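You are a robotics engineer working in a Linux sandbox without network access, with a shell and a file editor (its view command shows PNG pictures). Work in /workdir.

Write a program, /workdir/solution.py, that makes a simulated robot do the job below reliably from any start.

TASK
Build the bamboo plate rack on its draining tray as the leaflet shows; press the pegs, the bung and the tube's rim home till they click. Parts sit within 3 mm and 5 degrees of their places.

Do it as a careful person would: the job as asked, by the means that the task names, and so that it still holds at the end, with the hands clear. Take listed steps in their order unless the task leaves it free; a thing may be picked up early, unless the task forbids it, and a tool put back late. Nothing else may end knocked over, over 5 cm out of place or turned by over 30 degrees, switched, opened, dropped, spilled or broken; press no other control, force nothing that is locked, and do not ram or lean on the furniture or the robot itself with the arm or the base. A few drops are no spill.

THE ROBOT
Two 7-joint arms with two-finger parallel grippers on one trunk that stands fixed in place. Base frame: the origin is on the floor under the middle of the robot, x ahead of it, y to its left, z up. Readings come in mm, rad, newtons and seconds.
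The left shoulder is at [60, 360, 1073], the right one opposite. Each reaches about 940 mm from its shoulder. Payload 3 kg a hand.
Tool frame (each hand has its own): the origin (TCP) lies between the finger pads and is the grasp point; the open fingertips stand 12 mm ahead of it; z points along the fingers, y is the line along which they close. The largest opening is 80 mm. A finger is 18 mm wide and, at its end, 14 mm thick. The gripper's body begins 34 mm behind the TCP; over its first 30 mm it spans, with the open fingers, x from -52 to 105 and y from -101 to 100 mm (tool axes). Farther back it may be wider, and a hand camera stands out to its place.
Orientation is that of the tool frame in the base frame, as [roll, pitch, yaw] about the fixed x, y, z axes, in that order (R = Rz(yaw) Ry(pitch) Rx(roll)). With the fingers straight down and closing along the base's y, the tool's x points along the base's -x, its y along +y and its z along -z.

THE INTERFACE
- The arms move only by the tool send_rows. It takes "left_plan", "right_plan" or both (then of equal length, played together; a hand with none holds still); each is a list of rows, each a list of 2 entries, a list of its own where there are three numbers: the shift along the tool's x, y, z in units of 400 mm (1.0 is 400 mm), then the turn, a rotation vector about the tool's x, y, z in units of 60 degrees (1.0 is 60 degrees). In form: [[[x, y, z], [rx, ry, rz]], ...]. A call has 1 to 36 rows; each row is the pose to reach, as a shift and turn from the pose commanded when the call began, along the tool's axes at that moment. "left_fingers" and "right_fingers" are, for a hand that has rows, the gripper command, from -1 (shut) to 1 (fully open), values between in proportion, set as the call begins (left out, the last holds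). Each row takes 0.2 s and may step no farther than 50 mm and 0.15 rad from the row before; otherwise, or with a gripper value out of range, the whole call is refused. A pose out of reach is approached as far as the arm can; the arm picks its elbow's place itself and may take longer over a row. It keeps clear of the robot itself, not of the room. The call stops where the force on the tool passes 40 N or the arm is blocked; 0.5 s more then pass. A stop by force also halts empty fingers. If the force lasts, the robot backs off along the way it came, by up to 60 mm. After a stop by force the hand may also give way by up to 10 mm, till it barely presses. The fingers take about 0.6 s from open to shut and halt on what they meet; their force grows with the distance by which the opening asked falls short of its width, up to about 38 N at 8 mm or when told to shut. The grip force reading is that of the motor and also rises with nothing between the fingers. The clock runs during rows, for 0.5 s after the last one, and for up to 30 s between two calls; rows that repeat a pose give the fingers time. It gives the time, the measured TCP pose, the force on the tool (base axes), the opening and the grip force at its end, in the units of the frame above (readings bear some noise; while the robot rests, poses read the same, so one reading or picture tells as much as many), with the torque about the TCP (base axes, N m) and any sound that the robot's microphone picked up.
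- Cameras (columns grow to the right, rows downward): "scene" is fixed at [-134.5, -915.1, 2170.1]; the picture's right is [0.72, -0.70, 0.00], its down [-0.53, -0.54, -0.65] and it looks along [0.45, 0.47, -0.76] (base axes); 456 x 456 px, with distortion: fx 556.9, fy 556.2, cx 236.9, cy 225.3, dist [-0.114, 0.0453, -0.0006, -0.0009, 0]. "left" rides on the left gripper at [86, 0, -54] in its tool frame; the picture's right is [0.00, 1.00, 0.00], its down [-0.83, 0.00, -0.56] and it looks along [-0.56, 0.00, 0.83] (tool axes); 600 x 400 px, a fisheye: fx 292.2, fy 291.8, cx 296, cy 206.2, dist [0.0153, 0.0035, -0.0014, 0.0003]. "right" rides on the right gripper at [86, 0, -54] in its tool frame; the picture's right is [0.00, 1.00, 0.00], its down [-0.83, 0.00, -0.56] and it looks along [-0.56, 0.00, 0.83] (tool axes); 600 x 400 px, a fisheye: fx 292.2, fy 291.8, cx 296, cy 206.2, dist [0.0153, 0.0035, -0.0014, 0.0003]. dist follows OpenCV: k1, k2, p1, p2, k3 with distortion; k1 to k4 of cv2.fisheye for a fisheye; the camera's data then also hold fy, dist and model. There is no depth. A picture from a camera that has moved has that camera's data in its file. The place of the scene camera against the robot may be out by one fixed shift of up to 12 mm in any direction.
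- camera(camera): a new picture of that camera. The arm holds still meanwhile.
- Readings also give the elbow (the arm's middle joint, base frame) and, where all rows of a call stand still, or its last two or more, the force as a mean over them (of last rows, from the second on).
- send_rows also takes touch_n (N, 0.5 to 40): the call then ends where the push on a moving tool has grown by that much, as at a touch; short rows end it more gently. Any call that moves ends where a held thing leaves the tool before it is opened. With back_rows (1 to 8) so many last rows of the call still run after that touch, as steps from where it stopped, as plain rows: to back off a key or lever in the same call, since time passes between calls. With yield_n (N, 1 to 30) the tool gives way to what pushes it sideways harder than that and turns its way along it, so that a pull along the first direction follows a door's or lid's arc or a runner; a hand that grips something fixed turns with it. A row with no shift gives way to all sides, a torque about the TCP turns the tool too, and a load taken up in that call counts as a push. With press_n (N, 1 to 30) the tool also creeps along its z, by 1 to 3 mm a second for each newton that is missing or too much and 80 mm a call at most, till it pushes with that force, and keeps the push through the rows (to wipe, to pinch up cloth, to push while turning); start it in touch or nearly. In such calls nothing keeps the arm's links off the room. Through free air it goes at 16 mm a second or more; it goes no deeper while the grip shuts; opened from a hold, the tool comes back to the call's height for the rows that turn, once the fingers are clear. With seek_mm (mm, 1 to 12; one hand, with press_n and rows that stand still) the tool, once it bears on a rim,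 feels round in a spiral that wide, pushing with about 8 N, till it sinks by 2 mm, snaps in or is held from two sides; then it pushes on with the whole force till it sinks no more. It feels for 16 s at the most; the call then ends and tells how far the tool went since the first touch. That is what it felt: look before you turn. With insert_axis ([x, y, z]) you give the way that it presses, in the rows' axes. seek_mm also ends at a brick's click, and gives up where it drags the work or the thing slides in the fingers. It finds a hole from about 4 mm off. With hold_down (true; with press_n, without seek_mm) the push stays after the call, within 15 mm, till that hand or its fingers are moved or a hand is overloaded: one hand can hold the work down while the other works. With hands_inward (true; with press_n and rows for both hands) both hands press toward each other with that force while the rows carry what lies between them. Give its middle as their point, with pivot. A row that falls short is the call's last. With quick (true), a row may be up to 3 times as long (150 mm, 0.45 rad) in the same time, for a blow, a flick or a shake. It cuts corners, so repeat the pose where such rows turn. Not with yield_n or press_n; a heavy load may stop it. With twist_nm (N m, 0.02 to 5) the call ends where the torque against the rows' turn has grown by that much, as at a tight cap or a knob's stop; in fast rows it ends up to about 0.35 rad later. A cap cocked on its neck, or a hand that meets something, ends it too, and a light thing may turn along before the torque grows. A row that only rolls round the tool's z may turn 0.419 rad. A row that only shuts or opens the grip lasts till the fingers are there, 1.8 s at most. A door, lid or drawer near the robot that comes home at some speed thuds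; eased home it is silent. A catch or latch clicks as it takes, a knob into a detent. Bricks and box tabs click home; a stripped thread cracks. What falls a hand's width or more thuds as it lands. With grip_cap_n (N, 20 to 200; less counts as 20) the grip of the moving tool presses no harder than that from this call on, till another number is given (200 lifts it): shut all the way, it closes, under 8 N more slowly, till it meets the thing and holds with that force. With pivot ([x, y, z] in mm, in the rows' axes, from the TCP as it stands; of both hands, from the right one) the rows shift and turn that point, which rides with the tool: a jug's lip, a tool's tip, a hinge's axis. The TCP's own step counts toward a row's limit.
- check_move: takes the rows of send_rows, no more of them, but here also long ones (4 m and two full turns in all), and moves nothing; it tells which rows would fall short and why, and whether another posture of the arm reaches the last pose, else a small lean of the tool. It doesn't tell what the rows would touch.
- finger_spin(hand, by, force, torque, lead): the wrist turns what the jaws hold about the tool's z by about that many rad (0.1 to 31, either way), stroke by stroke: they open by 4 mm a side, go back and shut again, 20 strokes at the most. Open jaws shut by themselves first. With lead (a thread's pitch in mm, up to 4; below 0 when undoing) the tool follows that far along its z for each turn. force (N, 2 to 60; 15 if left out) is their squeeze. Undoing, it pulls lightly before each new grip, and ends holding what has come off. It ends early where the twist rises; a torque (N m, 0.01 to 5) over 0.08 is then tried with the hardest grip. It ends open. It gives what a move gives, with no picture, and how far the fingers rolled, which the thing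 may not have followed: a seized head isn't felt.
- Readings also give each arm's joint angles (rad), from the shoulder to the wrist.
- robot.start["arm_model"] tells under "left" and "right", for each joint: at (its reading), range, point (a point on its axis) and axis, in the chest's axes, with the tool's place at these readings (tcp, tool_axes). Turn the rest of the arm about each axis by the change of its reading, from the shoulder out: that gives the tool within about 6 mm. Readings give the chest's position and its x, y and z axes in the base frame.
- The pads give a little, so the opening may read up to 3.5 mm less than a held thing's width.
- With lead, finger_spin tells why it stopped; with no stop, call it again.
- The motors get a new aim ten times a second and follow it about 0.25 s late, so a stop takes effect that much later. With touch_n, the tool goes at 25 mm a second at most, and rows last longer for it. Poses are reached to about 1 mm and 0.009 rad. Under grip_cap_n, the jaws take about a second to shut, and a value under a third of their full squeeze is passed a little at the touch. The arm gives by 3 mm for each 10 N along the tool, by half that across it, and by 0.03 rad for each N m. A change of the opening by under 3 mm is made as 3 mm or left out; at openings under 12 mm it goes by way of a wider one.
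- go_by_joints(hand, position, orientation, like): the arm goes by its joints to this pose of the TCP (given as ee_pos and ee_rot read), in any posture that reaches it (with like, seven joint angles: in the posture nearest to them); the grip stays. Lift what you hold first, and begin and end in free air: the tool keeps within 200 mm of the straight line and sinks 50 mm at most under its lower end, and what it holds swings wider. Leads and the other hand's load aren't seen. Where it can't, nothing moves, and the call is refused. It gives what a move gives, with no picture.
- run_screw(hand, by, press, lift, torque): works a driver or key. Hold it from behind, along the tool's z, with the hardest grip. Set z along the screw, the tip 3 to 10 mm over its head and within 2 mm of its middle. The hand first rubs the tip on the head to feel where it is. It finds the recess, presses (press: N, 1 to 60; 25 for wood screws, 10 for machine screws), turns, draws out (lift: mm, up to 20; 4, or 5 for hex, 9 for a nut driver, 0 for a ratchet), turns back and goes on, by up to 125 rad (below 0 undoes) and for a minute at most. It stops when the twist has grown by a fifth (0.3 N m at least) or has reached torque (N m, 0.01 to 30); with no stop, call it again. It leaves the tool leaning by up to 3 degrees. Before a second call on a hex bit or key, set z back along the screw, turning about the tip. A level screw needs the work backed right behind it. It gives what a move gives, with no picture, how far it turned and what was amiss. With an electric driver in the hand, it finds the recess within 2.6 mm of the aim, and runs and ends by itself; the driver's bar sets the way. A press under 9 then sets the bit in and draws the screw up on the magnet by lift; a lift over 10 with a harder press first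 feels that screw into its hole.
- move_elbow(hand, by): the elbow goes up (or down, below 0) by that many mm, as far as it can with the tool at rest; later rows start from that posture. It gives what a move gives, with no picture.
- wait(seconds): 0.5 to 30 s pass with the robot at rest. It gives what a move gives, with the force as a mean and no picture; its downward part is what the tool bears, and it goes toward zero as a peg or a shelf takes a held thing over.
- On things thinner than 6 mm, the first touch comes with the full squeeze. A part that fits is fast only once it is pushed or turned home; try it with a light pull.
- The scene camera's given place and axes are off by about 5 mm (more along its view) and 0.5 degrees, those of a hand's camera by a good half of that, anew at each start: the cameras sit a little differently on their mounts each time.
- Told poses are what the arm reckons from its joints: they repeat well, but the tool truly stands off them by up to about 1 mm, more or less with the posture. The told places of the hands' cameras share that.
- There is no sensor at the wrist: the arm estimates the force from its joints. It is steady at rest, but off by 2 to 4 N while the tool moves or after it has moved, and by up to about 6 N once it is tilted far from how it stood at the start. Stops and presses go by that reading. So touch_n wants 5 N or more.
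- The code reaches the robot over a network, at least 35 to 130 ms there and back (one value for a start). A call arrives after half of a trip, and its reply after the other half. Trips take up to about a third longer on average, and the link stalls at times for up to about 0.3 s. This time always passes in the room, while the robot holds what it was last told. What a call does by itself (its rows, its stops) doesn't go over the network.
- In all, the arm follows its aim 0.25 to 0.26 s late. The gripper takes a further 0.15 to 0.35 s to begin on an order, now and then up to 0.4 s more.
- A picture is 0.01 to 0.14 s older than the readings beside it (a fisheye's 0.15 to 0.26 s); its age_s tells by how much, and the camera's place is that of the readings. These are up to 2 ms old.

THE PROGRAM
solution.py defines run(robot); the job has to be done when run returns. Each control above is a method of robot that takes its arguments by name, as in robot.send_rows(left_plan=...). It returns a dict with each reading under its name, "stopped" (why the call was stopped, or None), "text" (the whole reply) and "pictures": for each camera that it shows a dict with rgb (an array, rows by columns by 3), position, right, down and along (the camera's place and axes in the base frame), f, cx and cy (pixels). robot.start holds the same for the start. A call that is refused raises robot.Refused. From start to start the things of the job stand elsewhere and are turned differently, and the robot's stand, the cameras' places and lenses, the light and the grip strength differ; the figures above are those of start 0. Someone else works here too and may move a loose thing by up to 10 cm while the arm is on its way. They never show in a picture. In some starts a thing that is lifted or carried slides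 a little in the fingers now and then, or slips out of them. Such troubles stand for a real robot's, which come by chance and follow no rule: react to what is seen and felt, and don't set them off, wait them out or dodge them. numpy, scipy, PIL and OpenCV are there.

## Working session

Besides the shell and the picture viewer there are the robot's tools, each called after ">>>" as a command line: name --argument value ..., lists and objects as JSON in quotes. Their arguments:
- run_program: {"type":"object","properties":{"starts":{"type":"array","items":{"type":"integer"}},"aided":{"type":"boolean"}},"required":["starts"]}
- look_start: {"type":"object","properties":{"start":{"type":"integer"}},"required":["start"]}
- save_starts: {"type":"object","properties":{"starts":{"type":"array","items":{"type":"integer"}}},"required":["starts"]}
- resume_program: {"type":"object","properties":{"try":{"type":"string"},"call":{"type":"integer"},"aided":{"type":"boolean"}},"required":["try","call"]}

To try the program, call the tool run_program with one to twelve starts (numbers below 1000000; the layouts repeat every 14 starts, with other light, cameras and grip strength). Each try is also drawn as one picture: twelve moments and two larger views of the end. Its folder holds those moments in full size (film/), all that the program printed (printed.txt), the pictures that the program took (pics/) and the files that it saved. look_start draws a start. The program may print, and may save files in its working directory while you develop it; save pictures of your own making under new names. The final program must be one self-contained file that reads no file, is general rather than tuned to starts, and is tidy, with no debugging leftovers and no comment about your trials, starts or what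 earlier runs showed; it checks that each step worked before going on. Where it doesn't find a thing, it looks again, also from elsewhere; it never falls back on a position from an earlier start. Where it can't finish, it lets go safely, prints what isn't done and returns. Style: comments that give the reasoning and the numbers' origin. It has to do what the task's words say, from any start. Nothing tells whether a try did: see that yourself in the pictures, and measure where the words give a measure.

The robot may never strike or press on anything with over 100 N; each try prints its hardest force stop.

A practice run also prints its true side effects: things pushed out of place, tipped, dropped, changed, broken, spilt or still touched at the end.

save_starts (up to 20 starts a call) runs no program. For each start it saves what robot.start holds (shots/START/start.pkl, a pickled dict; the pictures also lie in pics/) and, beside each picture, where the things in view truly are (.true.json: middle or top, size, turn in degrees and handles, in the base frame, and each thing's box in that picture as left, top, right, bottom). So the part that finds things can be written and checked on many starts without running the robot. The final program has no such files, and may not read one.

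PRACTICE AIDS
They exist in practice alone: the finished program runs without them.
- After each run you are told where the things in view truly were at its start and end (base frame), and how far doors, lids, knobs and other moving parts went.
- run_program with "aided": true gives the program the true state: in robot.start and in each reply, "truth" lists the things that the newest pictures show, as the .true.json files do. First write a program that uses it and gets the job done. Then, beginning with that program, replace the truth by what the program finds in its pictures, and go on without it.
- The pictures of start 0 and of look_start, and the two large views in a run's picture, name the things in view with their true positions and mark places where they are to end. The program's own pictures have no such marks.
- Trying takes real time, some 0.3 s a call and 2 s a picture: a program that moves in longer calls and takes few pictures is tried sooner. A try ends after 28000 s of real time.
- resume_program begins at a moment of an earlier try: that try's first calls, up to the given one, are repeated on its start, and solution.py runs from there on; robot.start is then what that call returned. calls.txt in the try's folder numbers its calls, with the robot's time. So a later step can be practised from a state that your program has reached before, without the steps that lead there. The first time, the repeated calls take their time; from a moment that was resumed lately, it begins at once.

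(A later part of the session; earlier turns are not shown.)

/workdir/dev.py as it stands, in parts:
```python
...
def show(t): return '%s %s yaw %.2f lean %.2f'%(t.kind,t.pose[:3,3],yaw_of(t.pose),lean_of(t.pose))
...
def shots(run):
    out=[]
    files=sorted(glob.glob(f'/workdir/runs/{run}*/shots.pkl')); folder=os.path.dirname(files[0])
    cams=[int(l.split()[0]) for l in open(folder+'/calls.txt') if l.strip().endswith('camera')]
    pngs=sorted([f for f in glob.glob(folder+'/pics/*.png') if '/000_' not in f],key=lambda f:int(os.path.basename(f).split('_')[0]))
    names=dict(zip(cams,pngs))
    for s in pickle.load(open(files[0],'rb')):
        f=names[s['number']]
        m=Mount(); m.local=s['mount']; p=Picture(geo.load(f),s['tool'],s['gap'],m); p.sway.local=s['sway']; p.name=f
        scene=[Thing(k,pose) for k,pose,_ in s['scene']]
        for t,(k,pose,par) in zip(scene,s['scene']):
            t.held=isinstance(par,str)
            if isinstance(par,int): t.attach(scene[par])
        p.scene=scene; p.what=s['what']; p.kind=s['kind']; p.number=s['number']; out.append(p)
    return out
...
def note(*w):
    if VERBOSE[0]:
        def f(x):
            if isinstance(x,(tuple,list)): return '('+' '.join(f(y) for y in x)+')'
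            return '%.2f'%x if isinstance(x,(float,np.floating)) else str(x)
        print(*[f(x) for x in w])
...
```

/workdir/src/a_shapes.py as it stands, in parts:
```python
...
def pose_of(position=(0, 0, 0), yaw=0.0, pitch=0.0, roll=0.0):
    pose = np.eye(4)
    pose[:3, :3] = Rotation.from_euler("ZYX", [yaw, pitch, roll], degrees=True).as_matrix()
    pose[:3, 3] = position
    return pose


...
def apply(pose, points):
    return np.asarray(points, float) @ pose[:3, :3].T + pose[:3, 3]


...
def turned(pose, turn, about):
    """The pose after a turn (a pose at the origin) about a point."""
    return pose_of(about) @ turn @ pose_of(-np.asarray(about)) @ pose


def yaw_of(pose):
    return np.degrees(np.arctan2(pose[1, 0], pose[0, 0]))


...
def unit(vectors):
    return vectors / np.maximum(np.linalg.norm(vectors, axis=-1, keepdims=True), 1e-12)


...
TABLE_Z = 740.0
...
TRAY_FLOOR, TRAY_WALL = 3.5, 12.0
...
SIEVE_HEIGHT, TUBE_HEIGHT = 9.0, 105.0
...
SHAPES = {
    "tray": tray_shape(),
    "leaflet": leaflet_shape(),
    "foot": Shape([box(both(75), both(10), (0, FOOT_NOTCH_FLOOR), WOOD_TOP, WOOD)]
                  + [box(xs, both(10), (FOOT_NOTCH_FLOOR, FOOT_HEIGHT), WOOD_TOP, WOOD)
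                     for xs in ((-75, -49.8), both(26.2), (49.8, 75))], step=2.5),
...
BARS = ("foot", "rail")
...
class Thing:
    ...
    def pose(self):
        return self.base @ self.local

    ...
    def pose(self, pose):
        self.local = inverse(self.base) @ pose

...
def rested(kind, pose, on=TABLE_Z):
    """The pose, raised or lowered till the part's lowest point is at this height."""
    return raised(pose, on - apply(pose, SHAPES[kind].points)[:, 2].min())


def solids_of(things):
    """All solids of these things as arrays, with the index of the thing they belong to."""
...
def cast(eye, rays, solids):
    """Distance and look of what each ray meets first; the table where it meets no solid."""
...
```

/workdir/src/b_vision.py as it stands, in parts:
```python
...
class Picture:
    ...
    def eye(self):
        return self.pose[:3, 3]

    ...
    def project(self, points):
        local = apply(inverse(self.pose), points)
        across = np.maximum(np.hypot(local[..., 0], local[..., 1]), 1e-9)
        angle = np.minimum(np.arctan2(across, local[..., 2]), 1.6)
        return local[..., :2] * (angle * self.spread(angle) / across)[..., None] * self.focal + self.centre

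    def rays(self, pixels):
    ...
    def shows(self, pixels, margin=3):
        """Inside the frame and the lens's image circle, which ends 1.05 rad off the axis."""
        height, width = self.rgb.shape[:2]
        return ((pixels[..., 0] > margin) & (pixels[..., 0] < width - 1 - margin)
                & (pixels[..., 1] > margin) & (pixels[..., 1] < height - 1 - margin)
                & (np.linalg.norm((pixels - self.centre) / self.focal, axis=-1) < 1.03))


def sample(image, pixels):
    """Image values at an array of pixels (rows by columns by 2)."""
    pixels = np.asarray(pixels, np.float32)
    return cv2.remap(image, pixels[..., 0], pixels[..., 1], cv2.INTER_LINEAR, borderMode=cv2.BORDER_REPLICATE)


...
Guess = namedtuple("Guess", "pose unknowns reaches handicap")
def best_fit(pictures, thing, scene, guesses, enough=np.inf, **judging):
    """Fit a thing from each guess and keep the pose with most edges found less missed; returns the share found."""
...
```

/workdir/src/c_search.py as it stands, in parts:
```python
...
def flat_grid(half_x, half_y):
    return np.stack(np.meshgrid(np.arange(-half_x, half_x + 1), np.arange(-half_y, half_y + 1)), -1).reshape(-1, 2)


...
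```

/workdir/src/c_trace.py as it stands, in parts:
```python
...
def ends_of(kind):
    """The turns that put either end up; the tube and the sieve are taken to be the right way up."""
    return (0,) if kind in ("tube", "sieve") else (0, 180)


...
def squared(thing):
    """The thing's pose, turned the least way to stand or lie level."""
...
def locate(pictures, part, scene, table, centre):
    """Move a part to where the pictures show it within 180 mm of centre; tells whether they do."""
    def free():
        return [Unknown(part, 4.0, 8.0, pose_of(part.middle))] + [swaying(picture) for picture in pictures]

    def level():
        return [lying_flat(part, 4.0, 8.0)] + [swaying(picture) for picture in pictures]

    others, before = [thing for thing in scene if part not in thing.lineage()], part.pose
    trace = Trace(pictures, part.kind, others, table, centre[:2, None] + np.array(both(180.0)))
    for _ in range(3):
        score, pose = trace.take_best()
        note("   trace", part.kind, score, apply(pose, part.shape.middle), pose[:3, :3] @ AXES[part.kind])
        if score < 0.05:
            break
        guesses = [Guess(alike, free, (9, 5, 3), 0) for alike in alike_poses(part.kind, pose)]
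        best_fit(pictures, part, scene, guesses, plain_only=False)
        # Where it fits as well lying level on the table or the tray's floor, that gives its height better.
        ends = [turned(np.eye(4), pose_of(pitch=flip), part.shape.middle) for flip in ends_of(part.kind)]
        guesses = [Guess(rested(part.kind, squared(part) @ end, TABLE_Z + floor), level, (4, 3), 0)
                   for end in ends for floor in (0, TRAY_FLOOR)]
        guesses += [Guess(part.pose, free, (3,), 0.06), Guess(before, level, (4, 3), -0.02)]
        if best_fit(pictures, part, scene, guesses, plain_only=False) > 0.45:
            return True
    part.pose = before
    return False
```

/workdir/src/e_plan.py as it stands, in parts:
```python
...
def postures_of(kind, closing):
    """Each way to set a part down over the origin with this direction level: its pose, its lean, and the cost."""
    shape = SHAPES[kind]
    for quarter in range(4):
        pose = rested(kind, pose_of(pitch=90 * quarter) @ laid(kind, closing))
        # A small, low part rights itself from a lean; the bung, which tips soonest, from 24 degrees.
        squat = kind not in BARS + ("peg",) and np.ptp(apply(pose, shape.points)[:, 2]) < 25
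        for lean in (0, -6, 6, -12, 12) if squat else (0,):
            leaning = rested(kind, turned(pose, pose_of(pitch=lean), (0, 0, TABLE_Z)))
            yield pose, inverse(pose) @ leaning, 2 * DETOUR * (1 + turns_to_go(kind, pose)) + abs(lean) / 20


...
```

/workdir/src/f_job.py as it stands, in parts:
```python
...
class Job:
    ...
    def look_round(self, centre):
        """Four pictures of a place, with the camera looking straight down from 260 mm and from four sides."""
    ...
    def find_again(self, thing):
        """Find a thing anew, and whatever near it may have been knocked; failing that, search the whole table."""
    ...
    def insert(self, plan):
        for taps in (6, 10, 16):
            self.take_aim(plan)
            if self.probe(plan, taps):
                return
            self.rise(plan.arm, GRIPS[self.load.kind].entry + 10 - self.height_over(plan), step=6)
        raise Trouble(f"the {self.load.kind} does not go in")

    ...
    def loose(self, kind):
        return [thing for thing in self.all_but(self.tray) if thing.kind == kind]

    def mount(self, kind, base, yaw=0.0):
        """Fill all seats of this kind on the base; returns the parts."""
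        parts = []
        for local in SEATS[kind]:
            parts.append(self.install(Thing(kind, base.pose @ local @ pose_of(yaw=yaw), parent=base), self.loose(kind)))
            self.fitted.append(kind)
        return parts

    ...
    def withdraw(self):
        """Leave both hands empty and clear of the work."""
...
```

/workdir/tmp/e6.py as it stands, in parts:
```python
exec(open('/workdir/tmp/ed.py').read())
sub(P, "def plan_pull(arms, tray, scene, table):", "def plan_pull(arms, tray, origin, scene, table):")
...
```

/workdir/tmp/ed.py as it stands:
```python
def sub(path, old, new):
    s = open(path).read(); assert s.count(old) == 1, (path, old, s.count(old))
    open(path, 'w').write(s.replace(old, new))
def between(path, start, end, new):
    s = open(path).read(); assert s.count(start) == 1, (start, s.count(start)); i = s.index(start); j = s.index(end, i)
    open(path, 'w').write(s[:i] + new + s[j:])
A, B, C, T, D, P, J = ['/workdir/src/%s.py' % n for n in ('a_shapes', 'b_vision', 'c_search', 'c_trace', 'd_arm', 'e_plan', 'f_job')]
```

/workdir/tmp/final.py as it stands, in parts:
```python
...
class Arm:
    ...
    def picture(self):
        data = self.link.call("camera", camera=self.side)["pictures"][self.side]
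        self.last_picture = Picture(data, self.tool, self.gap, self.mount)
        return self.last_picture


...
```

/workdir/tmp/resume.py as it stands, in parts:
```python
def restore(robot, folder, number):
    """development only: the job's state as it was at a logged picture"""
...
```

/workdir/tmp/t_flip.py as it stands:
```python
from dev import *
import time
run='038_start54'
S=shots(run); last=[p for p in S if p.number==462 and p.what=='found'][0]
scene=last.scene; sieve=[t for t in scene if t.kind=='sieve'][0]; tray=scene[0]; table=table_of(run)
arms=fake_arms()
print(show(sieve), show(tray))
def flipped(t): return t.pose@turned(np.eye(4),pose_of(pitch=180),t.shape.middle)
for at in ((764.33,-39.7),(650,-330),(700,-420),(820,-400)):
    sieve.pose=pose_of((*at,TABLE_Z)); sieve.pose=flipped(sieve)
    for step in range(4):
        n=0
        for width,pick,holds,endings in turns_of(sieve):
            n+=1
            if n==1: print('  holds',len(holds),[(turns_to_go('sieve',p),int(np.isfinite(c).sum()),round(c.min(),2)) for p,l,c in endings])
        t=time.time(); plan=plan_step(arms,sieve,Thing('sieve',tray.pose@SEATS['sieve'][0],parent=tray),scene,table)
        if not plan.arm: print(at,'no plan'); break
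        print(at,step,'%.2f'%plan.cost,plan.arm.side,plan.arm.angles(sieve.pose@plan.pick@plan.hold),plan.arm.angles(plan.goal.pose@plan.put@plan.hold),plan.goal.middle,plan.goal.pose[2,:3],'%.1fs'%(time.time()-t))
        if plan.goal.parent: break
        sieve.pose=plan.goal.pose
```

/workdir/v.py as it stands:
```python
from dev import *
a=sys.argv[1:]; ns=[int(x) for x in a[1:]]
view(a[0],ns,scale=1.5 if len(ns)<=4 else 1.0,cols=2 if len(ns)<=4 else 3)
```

```bash
cd /workdir && cat src/d_arm.py
```

```text
# ----------------------------------------------------------------------------
# The arms: reach, the room that a hand takes up, and moves.
# ----------------------------------------------------------------------------

FINGERS_DOWN = pose_of(pitch=180.0)
# Link lengths from arm_model: upper arm, forearm, and the wrist's offsets across and along the tool.
UPPER_ARM, FOREARM, WRIST_ACROSS, WRIST_ALONG = 326.6, 392.7, 88.0, 207.0
WRIST_RADIUS = 62.0  # of the balls that cover the wrist and the forearm
FULL_OPENING = 80.0


class Trouble(Exception):
    """A step did not work. It may name a thing that is to be looked for because of it."""

    def __init__(self, what, thing=None):
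        super().__init__(what)
        self.thing = thing


def tool_pose(position, yaw, tilt=0.0, roll=0.0):
    """At yaw 0 the camera is on the robot's side of the fingers; tilt above 0 raises the camera."""
    return pose_of(position, yaw, tilt, roll) @ FINGERS_DOWN


@functools.cache
def hand_points(gap, play=0.0):
    """Points on the hand (tool frame), measured in pictures by the other hand; the fingers may open by play more."""
    def block(xs, ys, zs, step):
        axes = [np.linspace(*ends, int(np.ceil(abs(ends[1] - ends[0]) / step)) + 1) for ends in (xs, ys, zs)]
        return np.stack(np.meshgrid(*axes), axis=-1).reshape(-1, 3)

    # The body's front, the box on its back, and the camera.
    parts = [block(both(19), both(92), (-34, -34), 12), block(both(26), both(102), (-48, -48), 14),
             block((-52, -28), both(16), (-43, -88), 16), block((80, 112), both(14), (-66, -78), 12),
             block((88, 100), both(14), (-47, -47), 10)]
    for sign in (-1, 1):
        parts.append(block((sign * 26, sign * 26), both(100), (-64, -100), 18))
        parts.append(block((sign * 31, sign * 31), both(95), (-122, -122), 18))
        inner, outer = gap / 2, (gap + play) / 2
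        for half, ys, zs, step in ((9, (0, 14), (-6, 4), 10), (9, (0, 14), (12, 12), 3),
                                   (9.5, (10, 20), (-18, -18), 8), (10, (8, 26), (-29, -29), 10)):
            parts.append(block(both(half), (sign * (inner + ys[0]), sign * (outer + ys[1])), zs, step))
    return np.vstack(parts)


class Arm:
    def __init__(self, link, side):
        self.link, self.side = link, side
        self.sign = 1 if side == "left" else -1
        model, start = link.robot.start["arm_model"][side], link.robot.start
        self.shoulder = np.array(start["chest position"]) + np.array(model["point"][0]) @ np.array(start["chest axes"])
        self.mount, self.last_picture = Mount(), None
        self.aim = self.tool  # the commanded pose, which rows start from
        self.failures = []  # tool poses at which taking or placing the present part did not work
        self.fell_short = False

    def reading(self, name):
        return self.link.reply[f"{self.side}_{name}"]

    @property
    def tool(self):
        roll, pitch, yaw = np.degrees(self.reading("ee_rot"))
        return pose_of(self.reading("ee_pos"), yaw, pitch, roll)

    pose = tool  # a held thing rides on the tool

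    @property
    def gap(self):
        return self.reading("finger_gap")

    @contextlib.contextmanager
    def trying(self, tool):
        """Remember this tool pose as a failure, unless all goes well."""
        self.failures.append(tool)
        yield tool
        self.failures.pop()

    def posture(self, tools):
        """Reach to spare (mm), wrist bend and roll to spare (degrees), and balls that cover the wrist.

        The arm is taken to lie in the plane of the shoulder and the tool's axis, where it reaches farthest.
        """
        axis, offset = tools[..., :3, 2], tools[..., :3, 3] - self.shoulder
        along = np.sum(offset * axis, axis=-1, keepdims=True)
        outward = unit(offset - along * axis)
        across = np.sum(offset * outward, axis=-1, keepdims=True)
        span = np.hypot(along - WRIST_ALONG, across - WRIST_ACROSS)
        at_wrist = np.arccos(np.clip((span ** 2 + FOREARM ** 2 - UPPER_ARM ** 2) / (2 * span * FOREARM), -1, 1))
        # The forearm's axis passes 12 degrees off the line from the elbow to the wrist.
        bend = np.arctan2(across - WRIST_ACROSS, along - WRIST_ALONG) - at_wrist - np.radians(12)
        roll = np.degrees(np.arctan2(np.sum(outward * tools[..., :3, 1], axis=-1),
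                                     -np.sum(outward * tools[..., :3, 0], axis=-1)))
        # The last joint turns from -119 to 209 degrees (mirrored on the left); the one before bends to -33.
        roll_spare = 164 - np.abs(wrapped(self.sign * roll - 45))
        tip, forearm = tools[..., :3, 3], np.cos(bend) * axis + np.sin(bend) * outward
        wrist, hinge = tip - WRIST_ALONG * axis - WRIST_ACROSS * outward, np.cross(axis, outward)
        balls = np.stack([tip - 140 * axis, tip - WRIST_ALONG * axis, wrist - 50 * hinge, wrist + 50 * hinge,
                          wrist - 90 * forearm, wrist - 180 * forearm], axis=-2)
        return (UPPER_ARM + FOREARM - span)[..., 0], np.degrees(bend[..., 0]) + 33, roll_spare, balls

    def heading(self, point):
        """The direction from the shoulder to a point, seen from above."""
        return np.degrees(np.arctan2(point[1] - self.shoulder[1], point[0] - self.shoulder[0]))

    def angles(self, tool):
        """Yaw, tilt and roll, the yaw counted the way that the wrist can turn."""
        angles = Rotation.from_matrix((tool @ FINGERS_DOWN)[:3, :3]).as_euler("ZYX", degrees=True)
        middle = self.heading(tool[:3, 3]) - self.sign * 45
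        angles[0] = middle + wrapped(angles[0] - middle)
        return angles

    def within_reach(self, tool, spare=12.0):
        """The pose, drawn toward the shoulder or pushed from it as far as reach and the wrist's bend demand."""
        inward = unit((self.shoulder - tool[:3, 3]) * [1, 1, 0])
        for _ in range(100):
            reach, bend, _, _ = self.posture(tool)
            if reach >= spare and bend >= 6:
                break
            tool = shifted(tool, 2 * inward if reach < spare else -2 * inward)
        return tool

    def line(self, start, end, step=40.0):
        """Poses on a straight way, close enough for rows."""
        first, last = (np.r_[tool[:3, 3], self.angles(tool)] for tool in (start, end))
        count = max(1, int(np.ceil(max(np.linalg.norm((last - first)[:3]) / step,
                                       np.linalg.norm((last - first)[3:]) / 7.5))))
        return [tool_pose(values[:3], *values[3:]) for values in np.linspace(first, last, count + 1)[1:]]

    def through(self, poses, step):
        return [tool for pair in zip(poses, poses[1:]) for tool in self.line(*pair, step)]

    def rows(self, way):
        """Poses as rows: shifts in units of 400 mm and turns in units of 60 degrees, in the tool's axes."""
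        twists = [to_twist(inverse(self.aim) @ tool) for tool in way]
        return [[list(twist[:3] / 400), list(twist[3:] / (np.pi / 3))] for twist in twists]

    def follow(self, way, opening=None, settle=0, **options):
        """Send the poses, 20 a call so that no call turns by half a turn; returns why it stopped, if it did."""
        way = list(way) + [way[-1]] * settle
        if opening is not None:
            options[f"{self.side}_fingers"] = float(np.clip(2 * opening / FULL_OPENING - 1, -1, 1))
        for first in range(0, len(way), 20):
            part = way[first:first + 20]
            step = to_twist(inverse(self.aim) @ part[0])
            if np.linalg.norm(step[:3]) > 49 or np.linalg.norm(step[3:]) > 0.148:
                self.fell_short = True
                return "the arm fell short of its way"
            stopped = self.link.call("send_rows", **{f"{self.side}_plan": self.rows(part)}, **options)["stopped"]
            # The commanded pose is never told. Readings scatter about it by 0.3 mm, so they only nudge
            # its estimate, unless a stop or a press has put it somewhere else.
            miss = to_twist(inverse(part[-1]) @ self.tool)
            near = not stopped and np.linalg.norm(miss[:3]) < 1.5 and np.linalg.norm(miss[3:]) < 0.012
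            self.aim = part[-1] @ from_twist(0.3 * miss) if near else self.tool
            if stopped:
                return stopped
        return None

    def set_fingers(self, opening):
        return self.follow([self.aim], opening, settle=4)

    @property
    def twisted(self):
        """Whether the upper arm or the forearm has rolled so far out of the arm's plane that joints meet their ends."""
        joints = self.reading("joint angles")
        return self.fell_short or abs(joints[2]) > 0.8 or abs(joints[4]) > 2.4

    def untwist(self, tool):
        """By the joints to the posture in that plane, for a tool that points down at yaw 0 in free air."""
        heading = float(-self.sign * np.radians(self.heading(tool[:3, 3])))
        self.link.call("go_by_joints", hand=self.side, position=list(tool[:3, 3]), orientation=[np.pi, 0, np.pi],
                       like=[heading, 0.3, 0, 1.9, 0, 1.0, heading])
        self.aim, self.fell_short = self.tool, False

    def picture(self):
        data = self.link.call("camera", camera=self.side)["pictures"][self.side]
        self.last_picture = Picture(data, self.tool, self.gap, self.mount)
        return self.last_picture


class Link:
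    """The robot, with its latest readings."""

    def __init__(self, robot):
        self.robot, self.reply = robot, dict(robot.start)
        self.clicks = 0

    def call(self, name, **arguments):
        try:
            reply = getattr(self.robot, name)(**arguments)
        except self.robot.Refused as refusal:
            raise Trouble(f"{name} was refused ({refusal})") from refusal
        self.reply.update(reply)
        self.clicks += sum(line.startswith("heard") and ("snap" in line or "click" in line)
                           for line in reply["text"].splitlines())
        return reply
```

```bash
cd /workdir && mkdir -p old/src10 && cp src/*.py old/src10/ && cat > tmp/e1.py <<'EOF'
exec(open('/workdir/tmp/ed.py').read())
sub(P,'''        # A small, low part rights itself from a lean; the bung, which tips soonest, from 24 degrees.
        squat = kind not in BARS + ("peg",) and np.ptp(apply(pose, shape.points)[:, 2]) < 25
        for lean in (0, -6, 6, -12, 12) if squat else (0,):
''','''        # A small, low part rights itself from a lean; the bung, which tips soonest, from 24 degrees.
        # The sieve on its edge does so from 9, and only leaning does it keep the hand's camera off the table.
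        squat = kind not in BARS + ("peg",) and np.ptp(apply(pose, shape.points)[:, 2]) < 25
        for lean in (0, -6, 6, -12, 12) if squat else (0, -5, 5) if kind == "sieve" else (0,):
''')
EOF
python3 tmp/e1.py && ./py tmp/t_flip.py | sed 's/np.float64//g'
```

```text
sieve [764.33 -39.7  740.  ] yaw 155.33 lean 0.00 tray [734.04  97.23 740.  ] yaw -8.46 lean 0.01
  holds 65 [(1, 0, (inf)), (1, 0, (inf)), (1, 3, (9.6)), (2, 65, (12.96)), (2, 62, (13.26)), (2, 63, (13.26)), (2, 59, (13.56)), (2, 61, (13.56)), (1, 0, (inf)), (1, 0, (inf)), (1, 0, (inf)), (0, 0, (inf)), (0, 0, (inf)), (0, 0, (inf)), (0, 0, (inf)), (0, 0, (inf))]
(764.33, -39.7) 0 11.27 right [-90.  50.   0.] [150. -35.   0.] [660.   -80.   766.98] [-0. -1.  0.] 7.6s
  holds 290 [(1, 0, (inf)), (1, 0, (inf)), (1, 0, (inf)), (2, 0, (inf)), (2, 0, (inf)), (2, 0, (inf)), (2, 0, (inf)), (2, 5, (13.81)), (1, 290, (8.85)), (1, 284, (9.1)), (1, 280, (9.16)), (0, 0, (inf)), (0, 2, (6.16)), (0, 0, (inf)), (0, 13, (5.68)), (0, 0, (inf))]
(764.33, -39.7) 1 5.57 right [150.  50.   0.] [150. -28.   0.] [660.  -80.  744.5] [0. 0. 1.] 7.5s
  holds 65 [(1, 0, (inf)), (1, 0, (inf)), (1, 0, (inf)), (2, 0, (inf)), (2, 0, (inf)), (2, 0, (inf)), (2, 0, (inf)), (2, 0, (inf)), (1, 0, (inf)), (1, 0, (inf)), (1, 3, (9.6)), (0, 65, (4.96)), (0, 62, (5.26)), (0, 63, (5.26)), (0, 59, (5.56)), (0, 61, (5.56))]
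(764.33, -39.7) 2 0.66 left [-165.   20.   -0.] [-158.46   20.      0.01] [859.72 112.91 747.99] [-0. -0.  1.] 0.2s
  holds 65 [(1, 0, (inf)), (1, 0, (inf)), (1, 3, (9.6)), (2, 65, (12.96)), (2, 62, (13.26)), (2, 63, (13.26)), (2, 59, (13.56)), (2, 61, (13.56)), (1, 0, (inf)), (1, 0, (inf)), (1, 0, (inf)), (0, 0, (inf)), (0, 0, (inf)), (0, 0, (inf)), (0, 0, (inf)), (0, 0, (inf))]
(650, -330) 0 10.60 right [-90.  50.   0.] [ 90. -35.  -0.] [ 660.   -520.    766.98] [-0. -1.  0.] 6.6s
  holds 290 [(1, 0, (inf)), (1, 0, (inf)), (1, 0, (inf)), (2, 0, (inf)), (2, 0, (inf)), (2, 0, (inf)), (2, 0, (inf)), (2, 5, (13.81)), (1, 290, (8.85)), (1, 284, (9.1)), (1, 280, (9.16)), (0, 0, (inf)), (0, 2, (6.16)), (0, 0, (inf)), (0, 13, (5.68)), (0, 0, (inf))]
(650, -330) 1 5.28 right [90. 50.  0.] [120. -28.  -0.] [ 660.  -520.   744.5] [0. 0. 1.] 4.7s
  holds 65 [(1, 0, (inf)), (1, 0, (inf)), (1, 0, (inf)), (2, 0, (inf)), (2, 0, (inf)), (2, 0, (inf)), (2, 0, (inf)), (2, 0, (inf)), (1, 0, (inf)), (1, 0, (inf)), (1, 3, (9.6)), (0, 65, (4.96)), (0, 62, (5.26)), (0, 63, (5.26)), (0, 59, (5.56)), (0, 61, (5.56))]
(650, -330) 2 2.66 right [30. -0.  0.] [30. -0.  0.] [580.  -40.  744.5] [0. 0. 1.] 0.6s
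  holds 65 [(1, 0, (inf)), (1, 0, (inf)), (1, 0, (inf)), (2, 0, (inf)), (2, 0, (inf)), (2, 0, (inf)), (2, 0, (inf)), (2, 0, (inf)), (1, 0, (inf)), (1, 0, (inf)), (1, 3, (9.6)), (0, 65, (4.96)), (0, 62, (5.26)), (0, 63, (5.26)), (0, 59, (5.56)), (0, 61, (5.56))]
(650, -330) 3 0.66 left [-165.   20.    0.] [-158.46   20.      0.01] [859.72 112.91 747.99] [-0. -0.  1.] 0.2s
  holds 65 [(1, 0, (inf)), (1, 0, (inf)), (1, 3, (9.6)), (2, 65, (12.96)), (2, 62, (13.26)), (2, 63, (13.26)), (2, 59, (13.56)), (2, 61, (13.56)), (1, 0, (inf)), (1, 0, (inf)), (1, 0, (inf)), (0, 0, (inf)), (0, 0, (inf)), (0, 0, (inf)), (0, 0, (inf)), (0, 0, (inf))]
(700, -420) 0 10.45 right [-90.  50.   0.] [ 90. -35.  -0.] [ 700.   -520.    766.98] [-0. -1.  0.] 6.4s
  holds 290 [(1, 0, (inf)), (1, 0, (inf)), (1, 0, (inf)), (2, 0, (inf)), (2, 0, (inf)), (2, 0, (inf)), (2, 0, (inf)), (2, 5, (13.81)), (1, 290, (8.85)), (1, 284, (9.1)), (1, 280, (9.16)), (0, 0, (inf)), (0, 2, (6.16)), (0, 0, (inf)), (0, 13, (5.68)), (0, 0, (inf))]
(700, -420) 1 5.33 right [90. 50.  0.] [ 30. -28.   0.] [ 700.  -520.   744.5] [0. 0. 1.] 4.8s
  holds 65 [(1, 0, (inf)), (1, 0, (inf)), (1, 0, (inf)), (2, 0, (inf)), (2, 0, (inf)), (2, 0, (inf)), (2, 0, (inf)), (2, 0, (inf)), (1, 0, (inf)), (1, 0, (inf)), (1, 3, (9.6)), (0, 65, (4.96)), (0, 62, (5.26)), (0, 63, (5.26)), (0, 59, (5.56)), (0, 61, (5.56))]
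(700, -420) 2 2.66 right [15. -0.  0.] [15.  0.  0.] [580.  -40.  744.5] [0. 0. 1.] 0.6s
  holds 65 [(1, 0, (inf)), (1, 0, (inf)), (1, 0, (inf)), (2, 0, (inf)), (2, 0, (inf)), (2, 0, (inf)), (2, 0, (inf)), (2, 0, (inf)), (1, 0, (inf)), (1, 0, (inf)), (1, 3, (9.6)), (0, 65, (4.96)), (0, 62, (5.26)), (0, 63, (5.26)), (0, 59, (5.56)), (0, 61, (5.56))]
(700, -420) 3 0.66 left [-165.   20.    0.] [-158.46   20.      0.01] [859.72 112.91 747.99] [ 0. -0.  1.] 0.2s
  holds 65 [(1, 0, (inf)), (1, 0, (inf)), (1, 3, (9.6)), (2, 65, (12.96)), (2, 62, (13.26)), (2, 63, (13.26)), (2, 59, (13.56)), (2, 61, (13.56)), (1, 0, (inf)), (1, 0, (inf)), (1, 0, (inf)), (0, 0, (inf)), (0, 0, (inf)), (0, 0, (inf)), (0, 0, (inf)), (0, 0, (inf))]
(820, -400) 0 10.52 right [120.  50.  -0.] [ 90. -35.   0.] [ 740.   -520.    766.98] [0.5  0.87 0.  ] 6.0s
  holds 290 [(1, 0, (inf)), (1, 0, (inf)), (1, 0, (inf)), (2, 0, (inf)), (2, 0, (inf)), (2, 0, (inf)), (2, 0, (inf)), (2, 5, (13.81)), (1, 290, (8.85)), (1, 284, (9.1)), (1, 280, (9.16)), (0, 0, (inf)), (0, 2, (6.16)), (0, 0, (inf)), (0, 13, (5.68)), (0, 0, (inf))]
(820, -400) 1 5.35 right [90. 50. -0.] [ 90. -28.  -0.] [ 740.  -520.   744.5] [-0. -0.  1.] 4.4s
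  holds 65 [(1, 0, (inf)), (1, 0, (inf)), (1, 0, (inf)), (2, 0, (inf)), (2, 0, (inf)), (2, 0, (inf)), (2, 0, (inf)), (2, 0, (inf)), (1, 0, (inf)), (1, 0, (inf)), (1, 3, (9.6)), (0, 65, (4.96)), (0, 62, (5.26)), (0, 63, (5.26)), (0, 59, (5.56)), (0, 61, (5.56))]
(820, -400) 2 2.66 right [15. -0.  0.] [15.  0.  0.] [580.  -40.  744.5] [0. 0. 1.] 0.5s
  holds 65 [(1, 0, (inf)), (1, 0, (inf)), (1, 0, (inf)), (2, 0, (inf)), (2, 0, (inf)), (2, 0, (inf)), (2, 0, (inf)), (2, 0, (inf)), (1, 0, (inf)), (1, 0, (inf)), (1, 3, (9.6)), (0, 65, (4.96)), (0, 62, (5.26)), (0, 63, (5.26)), (0, 59, (5.56)), (0, 61, (5.56))]
(820, -400) 3 0.66 left [-165.   20.    0.] [-158.46   20.      0.01] [859.72 112.91 747.99] [0. 0. 1.] 0.2s
```

```bash
cd /workdir && grep -n "def flat_grid" -A6 src/c_search.py && cat > tmp/e1.py <<'EOF'
exec(open('/workdir/tmp/ed.py').read())
sub(T,'''    """The turns that put either end up; the tube and the sieve are taken to be the right way up."""
    return (0,) if kind in ("tube", "sieve") else (0, 180)
''','''    """The turns that put either end up, for parts whose edges tell one end from the other."""
    return (0,) if kind in ("tube", "sieve") else (0, 180)


def end_over_end(kind, angle=180):
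    return turned(np.eye(4), pose_of(pitch=angle), SHAPES[kind].middle)


def vote_on_top(picture, sieve, scene):
    """Above 0 if a picture bears out which of the sieve's faces is its top, the one in which holes show."""
    facing = unit(picture.eye - sieve.middle) @ sieve.pose[:3, 2]
    points = apply(sieve.pose, np.insert(flat_grid(14, 14), 2, SIEVE_HEIGHT * (facing > 0), axis=1))
    pixels, others = picture.project(points), [picture.hand] + [thing for thing in scene if thing is not sieve]
    behind = cast(picture.eye, picture.rays(pixels), solids_of(others))[0]
    shown = picture.shows(pixels) & (behind > np.linalg.norm(points - picture.eye, axis=1))
    if not shown.any():
        return 0.0
    # The holes make the brightness flicker by 5 to 12 per cent; on the underside the grain makes it less than 1.
    bright = picture.looks[..., 0]
    flicker = np.median(np.abs(sample(bright - cv2.GaussianBlur(bright, (0, 0), 2.5), [pixels[shown]])))
    return facing ** 3 * shown.mean() * np.log(flicker / 0.025 + 0.1)
''')
sub(T,'''        ends = [turned(np.eye(4), pose_of(pitch=flip), part.shape.middle) for flip in ends_of(part.kind)]
        guesses = [Guess(rested(part.kind, squared(part) @ end, TABLE_Z + floor), level, (4, 3), 0)
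                   for end in ends for floor in (0, TRAY_FLOOR)]
''','''        ends = [squared(part) @ end_over_end(part.kind, flip) for flip in ends_of(part.kind)]
        guesses = [Guess(rested(part.kind, end, TABLE_Z + floor), level, (4, 3), 0)
                   for end in ends for floor in (0, TRAY_FLOOR)]
''')
sub(T,'''        if best_fit(pictures, part, scene, guesses, plain_only=False) > 0.45:
            return True
''','''        if best_fit(pictures, part, scene, guesses, plain_only=False) > 0.45:
            if part.kind == "sieve" and sum(vote_on_top(picture, part, scene) for picture in pictures) < 0:
                part.pose = part.pose @ end_over_end("sieve")
            note("   votes", [vote_on_top(picture, part, scene) for picture in pictures if part.kind == "sieve"])
            return True
''')
EOF
python3 tmp/e1.py && cat > tmp/t_vote.py <<'EOF'
from dev import *
for run in sys.argv[1:]:
    S=shots(run); k=0
    for i,s in enumerate(S):
        if s.what=='found' and s.kind=='sieve' and k<3:
            k+=1
            sieve=[t for t in s.scene if t.kind=='sieve'][0]
            v=[vote_on_top(p,sieve,s.scene) for p in S[:i] if p.what=='round' and p.number>s.number-12]
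            print(run,s.number,sieve.pose[2,:3],np.array(v),'%.2f'%sum(v))
EOF
./py tmp/t_vote.py 027_start0 030_start14 030_start17 032_start24 032_start26 038_start54 039_start42 040_start55 027_start10
```

```text
75:def flat_grid(half_x, half_y):
76-    return np.stack(np.meshgrid(np.arange(-half_x, half_x + 1), np.arange(-half_y, half_y + 1)), -1).reshape(-1, 2)
77-
78-
79-def outline_points(thing):
80-    """Points just inside and just outside a thing's outline as seen from above."""
81-    grid = flat_grid(*np.ceil([thing.shape.radius + 14] * 2))
027_start0 372 [-0.  0.  1.] [1.39 1.05 0.99 1.06] 4.49
027_start0 381 [-0. -0.  1.] [0.99 1.07 1.37 1.06 1.02 1.05] 6.57
027_start0 396 [-0. -0.  1.] [1.38 0.93 0.93 1.12] 4.35
030_start14 492 [-0.  0.  1.] [1.47 1.08 1.02 1.13] 4.72
030_start14 507 [-0. -0.  1.] [1.45 1.11 1.   1.11] 4.66
030_start14 516 [-0. -0.  1.] [1.   1.12 1.47 1.07 1.04 1.15] 6.86
030_start17 616 [-0.  0.  1.] [1.35 0.96 1.22 1.25] 4.77
032_start24 505 [-0.46  0.04  0.89] [0.37 0.14 0.69 1.52] 2.73
032_start26 536 [ 0. -0. -1.] [-1.39 -0.92 -0.91 -1.09] -4.31
032_start26 549 [ 0. -0. -1.] [-1.35 -1.01 -1.01 -1.06] -4.44
032_start26 562 [ 0. -0. -1.] [-1.35 -1.01 -1.02 -1.07] -4.45
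038_start54 462 [-0. -0.  1.] [-1.01 -0.97 -0.95  0.06] -2.87
039_start42 381 [0.   0.01 1.  ] [1.13 0.68 0.82 0.86] 3.49
040_start55 367 [0. 0. 1.] [1.06 0.63 0.99 1.12] 3.80
027_start10 364 [ 0. -0.  1.] [1.34 1.01 0.98 1.06] 4.38
027_start10 390 [ 0. -0.  1.] [0.81 0.19 0.37 0.98] 2.35
027_start10 399 [ 0. -0.  1.] [0.37 0.98 1.36 1.   0.97 1.07] 5.75
```

```bash
cd /workdir && cat > tmp/x_c.py <<'EOF'

def _run(robot):
    job=restore(robot,"038_start54",462)
    sieve,=job.loose("sieve")
    job.find_again(sieve)
    job.mount("sieve",job.tray)
    note("SIEVE DONE")
    job.look_round(sieve.middle)
    tube,=job.loose("tube")
    tube.pose=tube.pose@end_over_end("tube")
    tube,=job.mount("tube",job.tray)
    job.mount("rim", tube, yaw_of(job.tray.pose) - yaw_of(tube.pose))
    job.withdraw()
    print("done")
EOF
./mk.sh tmp/log.py tmp/resume.py tmp/x_c.py; sed -n 460,464p runs/038_start54/calls.txt; cat mk.sh st lg
```

```text
460 1112.5 s camera
461 1114.7 s send_rows
462 1114.9 s camera
463 1123.1 s send_rows
464 1127.5 s send_rows
#!/bin/sh
# build solution.py from the sources, plus an optional trial tail
cd /workdir; cat src/*.py > solution.py; for f in "$@"; do cat $f >> solution.py; done; python3 -m py_compile solution.py
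#!/usr/bin/env python3
"""one line per run: taps per part, troubles"""
import sys,glob,re
for a in sys.argv[1:]:
  for f in sorted(glob.glob(f'/workdir/runs/{a}*/log.txt')):
    out=[];cur=None
    for l in open(f):
        w=l.split()
        if not w: continue
        if w[0]=='plan': cur=[w[1][:2]+w[2][0].upper()+('' if l.strip().endswith('True') else '>rest')]; out.append(cur)
        elif cur is None: 
            if w[0] in('TROUBLE','pull'): out.append([l.strip()[:60]])
        elif w[0]=='tap': cur.append('%.1f'%float(w[2]))
        elif w[0]=='pressed' and w[4]!='0': cur.append('!%s'%w[2])
        elif w[0]=='pressed' and w[1] in('sieve','foot','rail'): cur.append('poke'+w[3])
        elif w[0]=='sought': cur.append('~'+w[2])
        elif w[0]=='DROP': cur.append('DROP')
        elif w[0]=='poked': cur.append('poke'+w[1])
        elif w[0]=='down': cur.append('down'+w[2])
        elif w[0]=='placed': cur.append('(%.1f %s)'%(float(w[2]),w[-2]))
        elif w[0]=='held' and abs(float(re.sub(r'[\[\](]',' ',l).split()[5]))>3.5: cur.append('SLID'+re.sub(r'[\[\](]',' ',l).split()[5])
        elif w[0]=='TROUBLE': cur.append('<'+' '.join(w[1:])+'>')
        elif w[0]=='found': cur.append('{'+re.sub(r'\s+',' ',('' if 'False' not in l else 'LOST ')+l[l.index('['):].strip())+'}')
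        elif w[0]=='pull': cur.append('PULL')
        elif w[0]=="drag": cur.append("DRAG"+re.sub(r"\s+"," ",l[4:].strip()))
        elif w[0]=='Traceback': cur.append('CRASH')
    print(f.split('/')[-2],re.sub(r'( \| pe[LR] 1[12]\.\d [4-7]\.\d !15)+',lambda m:' | pe*%d'%m.group(0).count('pe'),' | '.join(' '.join(c) for c in out).replace(' slipped out of the fingers',' slip').replace('the ','')))
#!/bin/sh
# compact log of a run
grep -v '^   #.*gap[0-9.]* $' /workdir/runs/$1*/log.txt | sed 's/^[^:]*log.txt://; s/stopped in row/row/; s/ ([a-z]* hand)//; s/  */ /g; s/\[ /[/g' | cut -c1-${2:-210}
```

>>> resume_program --try "038_start54" --call 462

```text
start 54: the program ran to its end; ended at 1189 s after 29 calls; force stops 0; side effects: none; picture: runs/042_start54/film.png
truly, at the start (base frame, mm): draining tray middle [764.0, 93.0, 751.0], turned -8.0 degrees; rack foot middle [636.0, 330.0, 752.0], turned -16.0 degrees; rack rail middle [816.0, 408.0, 751.0], turned -177.0 degrees; rack foot middle [876.0, 313.0, 752.0], turned 165.0 degrees; rack rail middle [797.0, 484.0, 751.0], turned 15.0 degrees; drain sieve middle [921.0, -418.0, 744.0], turned -144.0 degrees; chopstick tube middle [957.0, -329.0, 792.0], turned 111.0 degrees; rack peg middle [670.0, -199.0, 784.0], turned -92.0 degrees; rack peg middle [714.0, -201.0, 784.0], turned -92.0 degrees; rack peg middle [758.0, -203.0, 784.0], turned -92.0 degrees; rack peg middle [802.0, -204.0, 784.0], turned -92.0 degrees; rack peg middle [845.0, -206.0, 784.0], turned -92.0 degrees; rack peg middle [668.0, -243.0, 784.0], turned -92.0 degrees; rack peg middle [712.0, -245.0, 784.0], turned -92.0 degrees; rack peg middle [756.0, -247.0, 784.0], turned -92.0 degrees; rack peg middle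 [800.0, -248.0, 784.0], turned -92.0 degrees
truly, at the end (base frame, mm): draining tray middle [735.0, 99.0, 751.0], turned -9.0 degrees; rack foot middle [602.0, 119.0, 756.0], turned -98.0 degrees; rack rail middle [703.0, 143.0, 765.0], turned 172.0 degrees; rack foot middle [792.0, 91.0, 756.0], turned 81.0 degrees; rack rail middle [691.0, 67.0, 765.0], turned 172.0 degrees; drain sieve middle [664.0, -73.0, 767.0], turned 60.0 degrees; chopstick tube middle [957.0, -329.0, 792.0], turned 111.0 degrees; rack peg middle [774.0, 132.0, 804.0], turned -68.0 degrees; rack peg middle [738.0, 138.0, 804.0], turned -23.0 degrees; rack peg middle [763.0, 57.0, 804.0], turned -83.0 degrees; rack peg middle [727.0, 62.0, 804.0], turned -68.0 degrees; rack peg middle [692.0, 68.0, 804.0], turned -99.0 degrees; rack peg middle [656.0, 72.0, 804.0], turned -99.0 degrees; tube rim middle [730.0, -367.0, 746.0], turned 58.0 degrees; drain bung middle [848.0, 29.0, 755.0], turned 157.0 degrees; peg holder middle [757.0, -221.0, 747.0], turned -92.0 degrees
CRASH gain
    pictures = self.look_round(centre)
  File "solution.py", line 1872, in look_round
    view = tool_pose(spot, arm.heading(spot) + 180, 34)  # tilted in the arm's plane, or the arm would twist
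                           ^^^^^^^^^^^
AttributeError: 'NoneType' object has no attribute 'heading'
```

```bash
cd /workdir && ./lg 042 170 | head -50; grep -n "self.working" src/f_job.py
```

```text
round view pic464
round view pic466
round view pic468
round view pic470
 fits tray ((0.97 593.21))
refit tray True ([-0.22 0.06 0. ] [0. -0. 0.01]) pic470
 trace sieve 0.99 [763.82 -39.91 745.09] [0.06 0. 1. ]
 fits sieve ((0.87 140.44) (0.80 137.70) (0.87 137.07) (0.84 134.33) (0.81 129.72) (0.85 132.99) (0.79 145.36))
 fits sieve ((0.86 134.79) (0.59 134.03) (0.87 138.47) (0.87 135.66))
 votes (1.20 0.96 0.78 0.47)
found sieve ((sieve True)) [764.02 -39.66 744.5 ] [-0. -0. -1.] pic470
plan sieve right 10.91 [-77.15 50. 0. ] [150. -35. 0.] [1.83 2.38 -7.5 ] [660. -80. 767.] [0.61 0.79 0. ] False
 fits sieve ((0.95 80.32))
refit sieve True ([-0.14 -5.19 0. ] [0. -0. -0.]) pic478
gripped 52.60 ([0.38 -0.14 0.14] [-0.05 0.13 -0.03])
 fits sieve ((0.00 0.00))
held sieve 0.00 ([0.35 0.69 0.09] [-0.03 0.02 -0. ]) pic485
 #486 t1175.9 send r n19 {'touch_n': 6} p[668.1 -85.1 768.8] F[-0.4 -0.9 0.5] q3=0.80 gap52.6 row 16: TOUCH
down sieve -2.19 ([-0.52 -1.51 2.37] [3.93 -3.14 0.19])
Traceback (most recent call last):
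 File "solution.py", line 2369, in run
 try: _run(robot)
 ~~~~^^^^^^^
 File "solution.py", line 2401, in _run
 job.mount("sieve",job.tray)
 ~~~~~~~~~^^^^^^^^^^^^^^^^^^
 File "solution.py", line 2247, in mount
 parts.append(self.install(Thing(kind, base.pose @ local @ pose_of(yaw=yaw), parent=base), self.loose(kind)))
 ~~~~~~~~~~~~^^^^^^^^^^^^^^^^^^^^^^^^^^^^^^^^^^^^^^^^^^^^^^^^^^^^^^^^^^^^^^^^^^^^^^^^^^^^^^^^^^
 File "solution.py", line 2210, in install
 if doubtful and self.sort_out(doubtful, seat):
 ~~~~~~~~~~~~~^^^^^^^^^^^^^^^^
 File "solution.py", line 2196, in sort_out
 self.find_again(doubtful)
 ~~~~~~~~~~~~~~~^^^^^^^^^^
 File "solution.py", line 1894, in find_again
 pictures = self.look_round(centre)
 File "solution.py", line 1872, in look_round
 view = tool_pose(spot, arm.heading(spot) + 180, 34) # tilted in the arm's plane, or the arm would twist
 ^^^^^^^^^^^
AttributeError: 'NoneType' object has no attribute 'heading'
34:        self.working = None  # the arm that is not parked
86:        if self.working not in (None, arm):
87:            self.park(self.working)
88:        self.working = arm
148:        self.working = None
229:        arm = self.working if abs(centre[1]) < 150 else self.arms[int(centre[1] < 0)]
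520:        arm = self.load.parent if self.load else self.working
661:        if self.working:
662:            self.park(self.working)
```

```bash
cd /workdir && ./py v.py 042_start54 464 478 485 470
```

```text
Traceback (most recent call last):
  File "/workdir/v.py", line 3, in <module>
    view(a[0],ns,scale=1.5 if len(ns)<=4 else 1.0,cols=2 if len(ns)<=4 else 3)
    ~~~~^^^^^^^^^^^^^^^^^^^^^^^^^^^^^^^^^^^^^^^^^^^^^^^^^^^^^^^^^^^^^^^^^^^^^^
  File "/workdir/dev.py", line 64, in view
    ps={p.number:p for p in shots(run)}; ims=[]
                            ~~~~~^^^^^
  File "/workdir/dev.py", line 55, in shots
    f=names[s['number']]
      ~~~~~^^^^^^^^^^^^^
KeyError: 464
```

View /workdir/tmp/a.png

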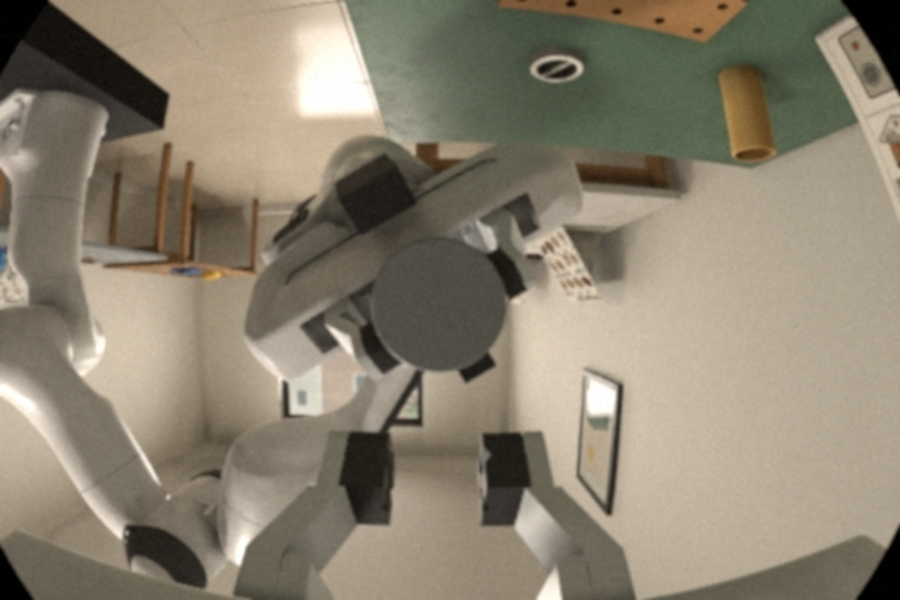

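```bash
cd /workdir && head -4 runs/042_start54/calls.txt; tail -3 runs/042_start54/calls.txt; ls runs/042_start54/pics | head -20; cat v.py
```

```text
1 2.6 s send_rows
2 5.4 s send_rows
3 10.1 s send_rows
4 13.5 s send_rows
489 1181.8 s send_rows
490 1184.6 s send_rows
491 1188.6 s go_by_joints
515_left.json
515_left.png
517_left.json
517_left.png
519_left.json
519_left.png
521_left.json
521_left.png
523_left.json
523_left.png
532_right.json
532_right.png
539_right.json
539_right.png
from dev import *
a=sys.argv[1:]; ns=[int(x) for x in a[1:]]
view(a[0],ns,scale=1.5 if len(ns)<=4 else 1.0,cols=2 if len(ns)<=4 else 3)
```

```bash
cd /workdir && python3 - <<'EOF'
exec(open('/workdir/tmp/ed.py').read())
sub('/workdir/dev.py',"names=dict(zip(cams,pngs))","names=dict(zip(cams[::-1],pngs[::-1]))")
sub(J,'''        arm = self.working if abs(centre[1]) < 150 else self.arms[int(centre[1] < 0)]
''','''        arm = self.working if self.working and abs(centre[1]) < 150 else self.arms[int(centre[1] < 0)]
''')
EOF
./py v.py 042_start54 464 478 485 470
```

```text
(no output)
```

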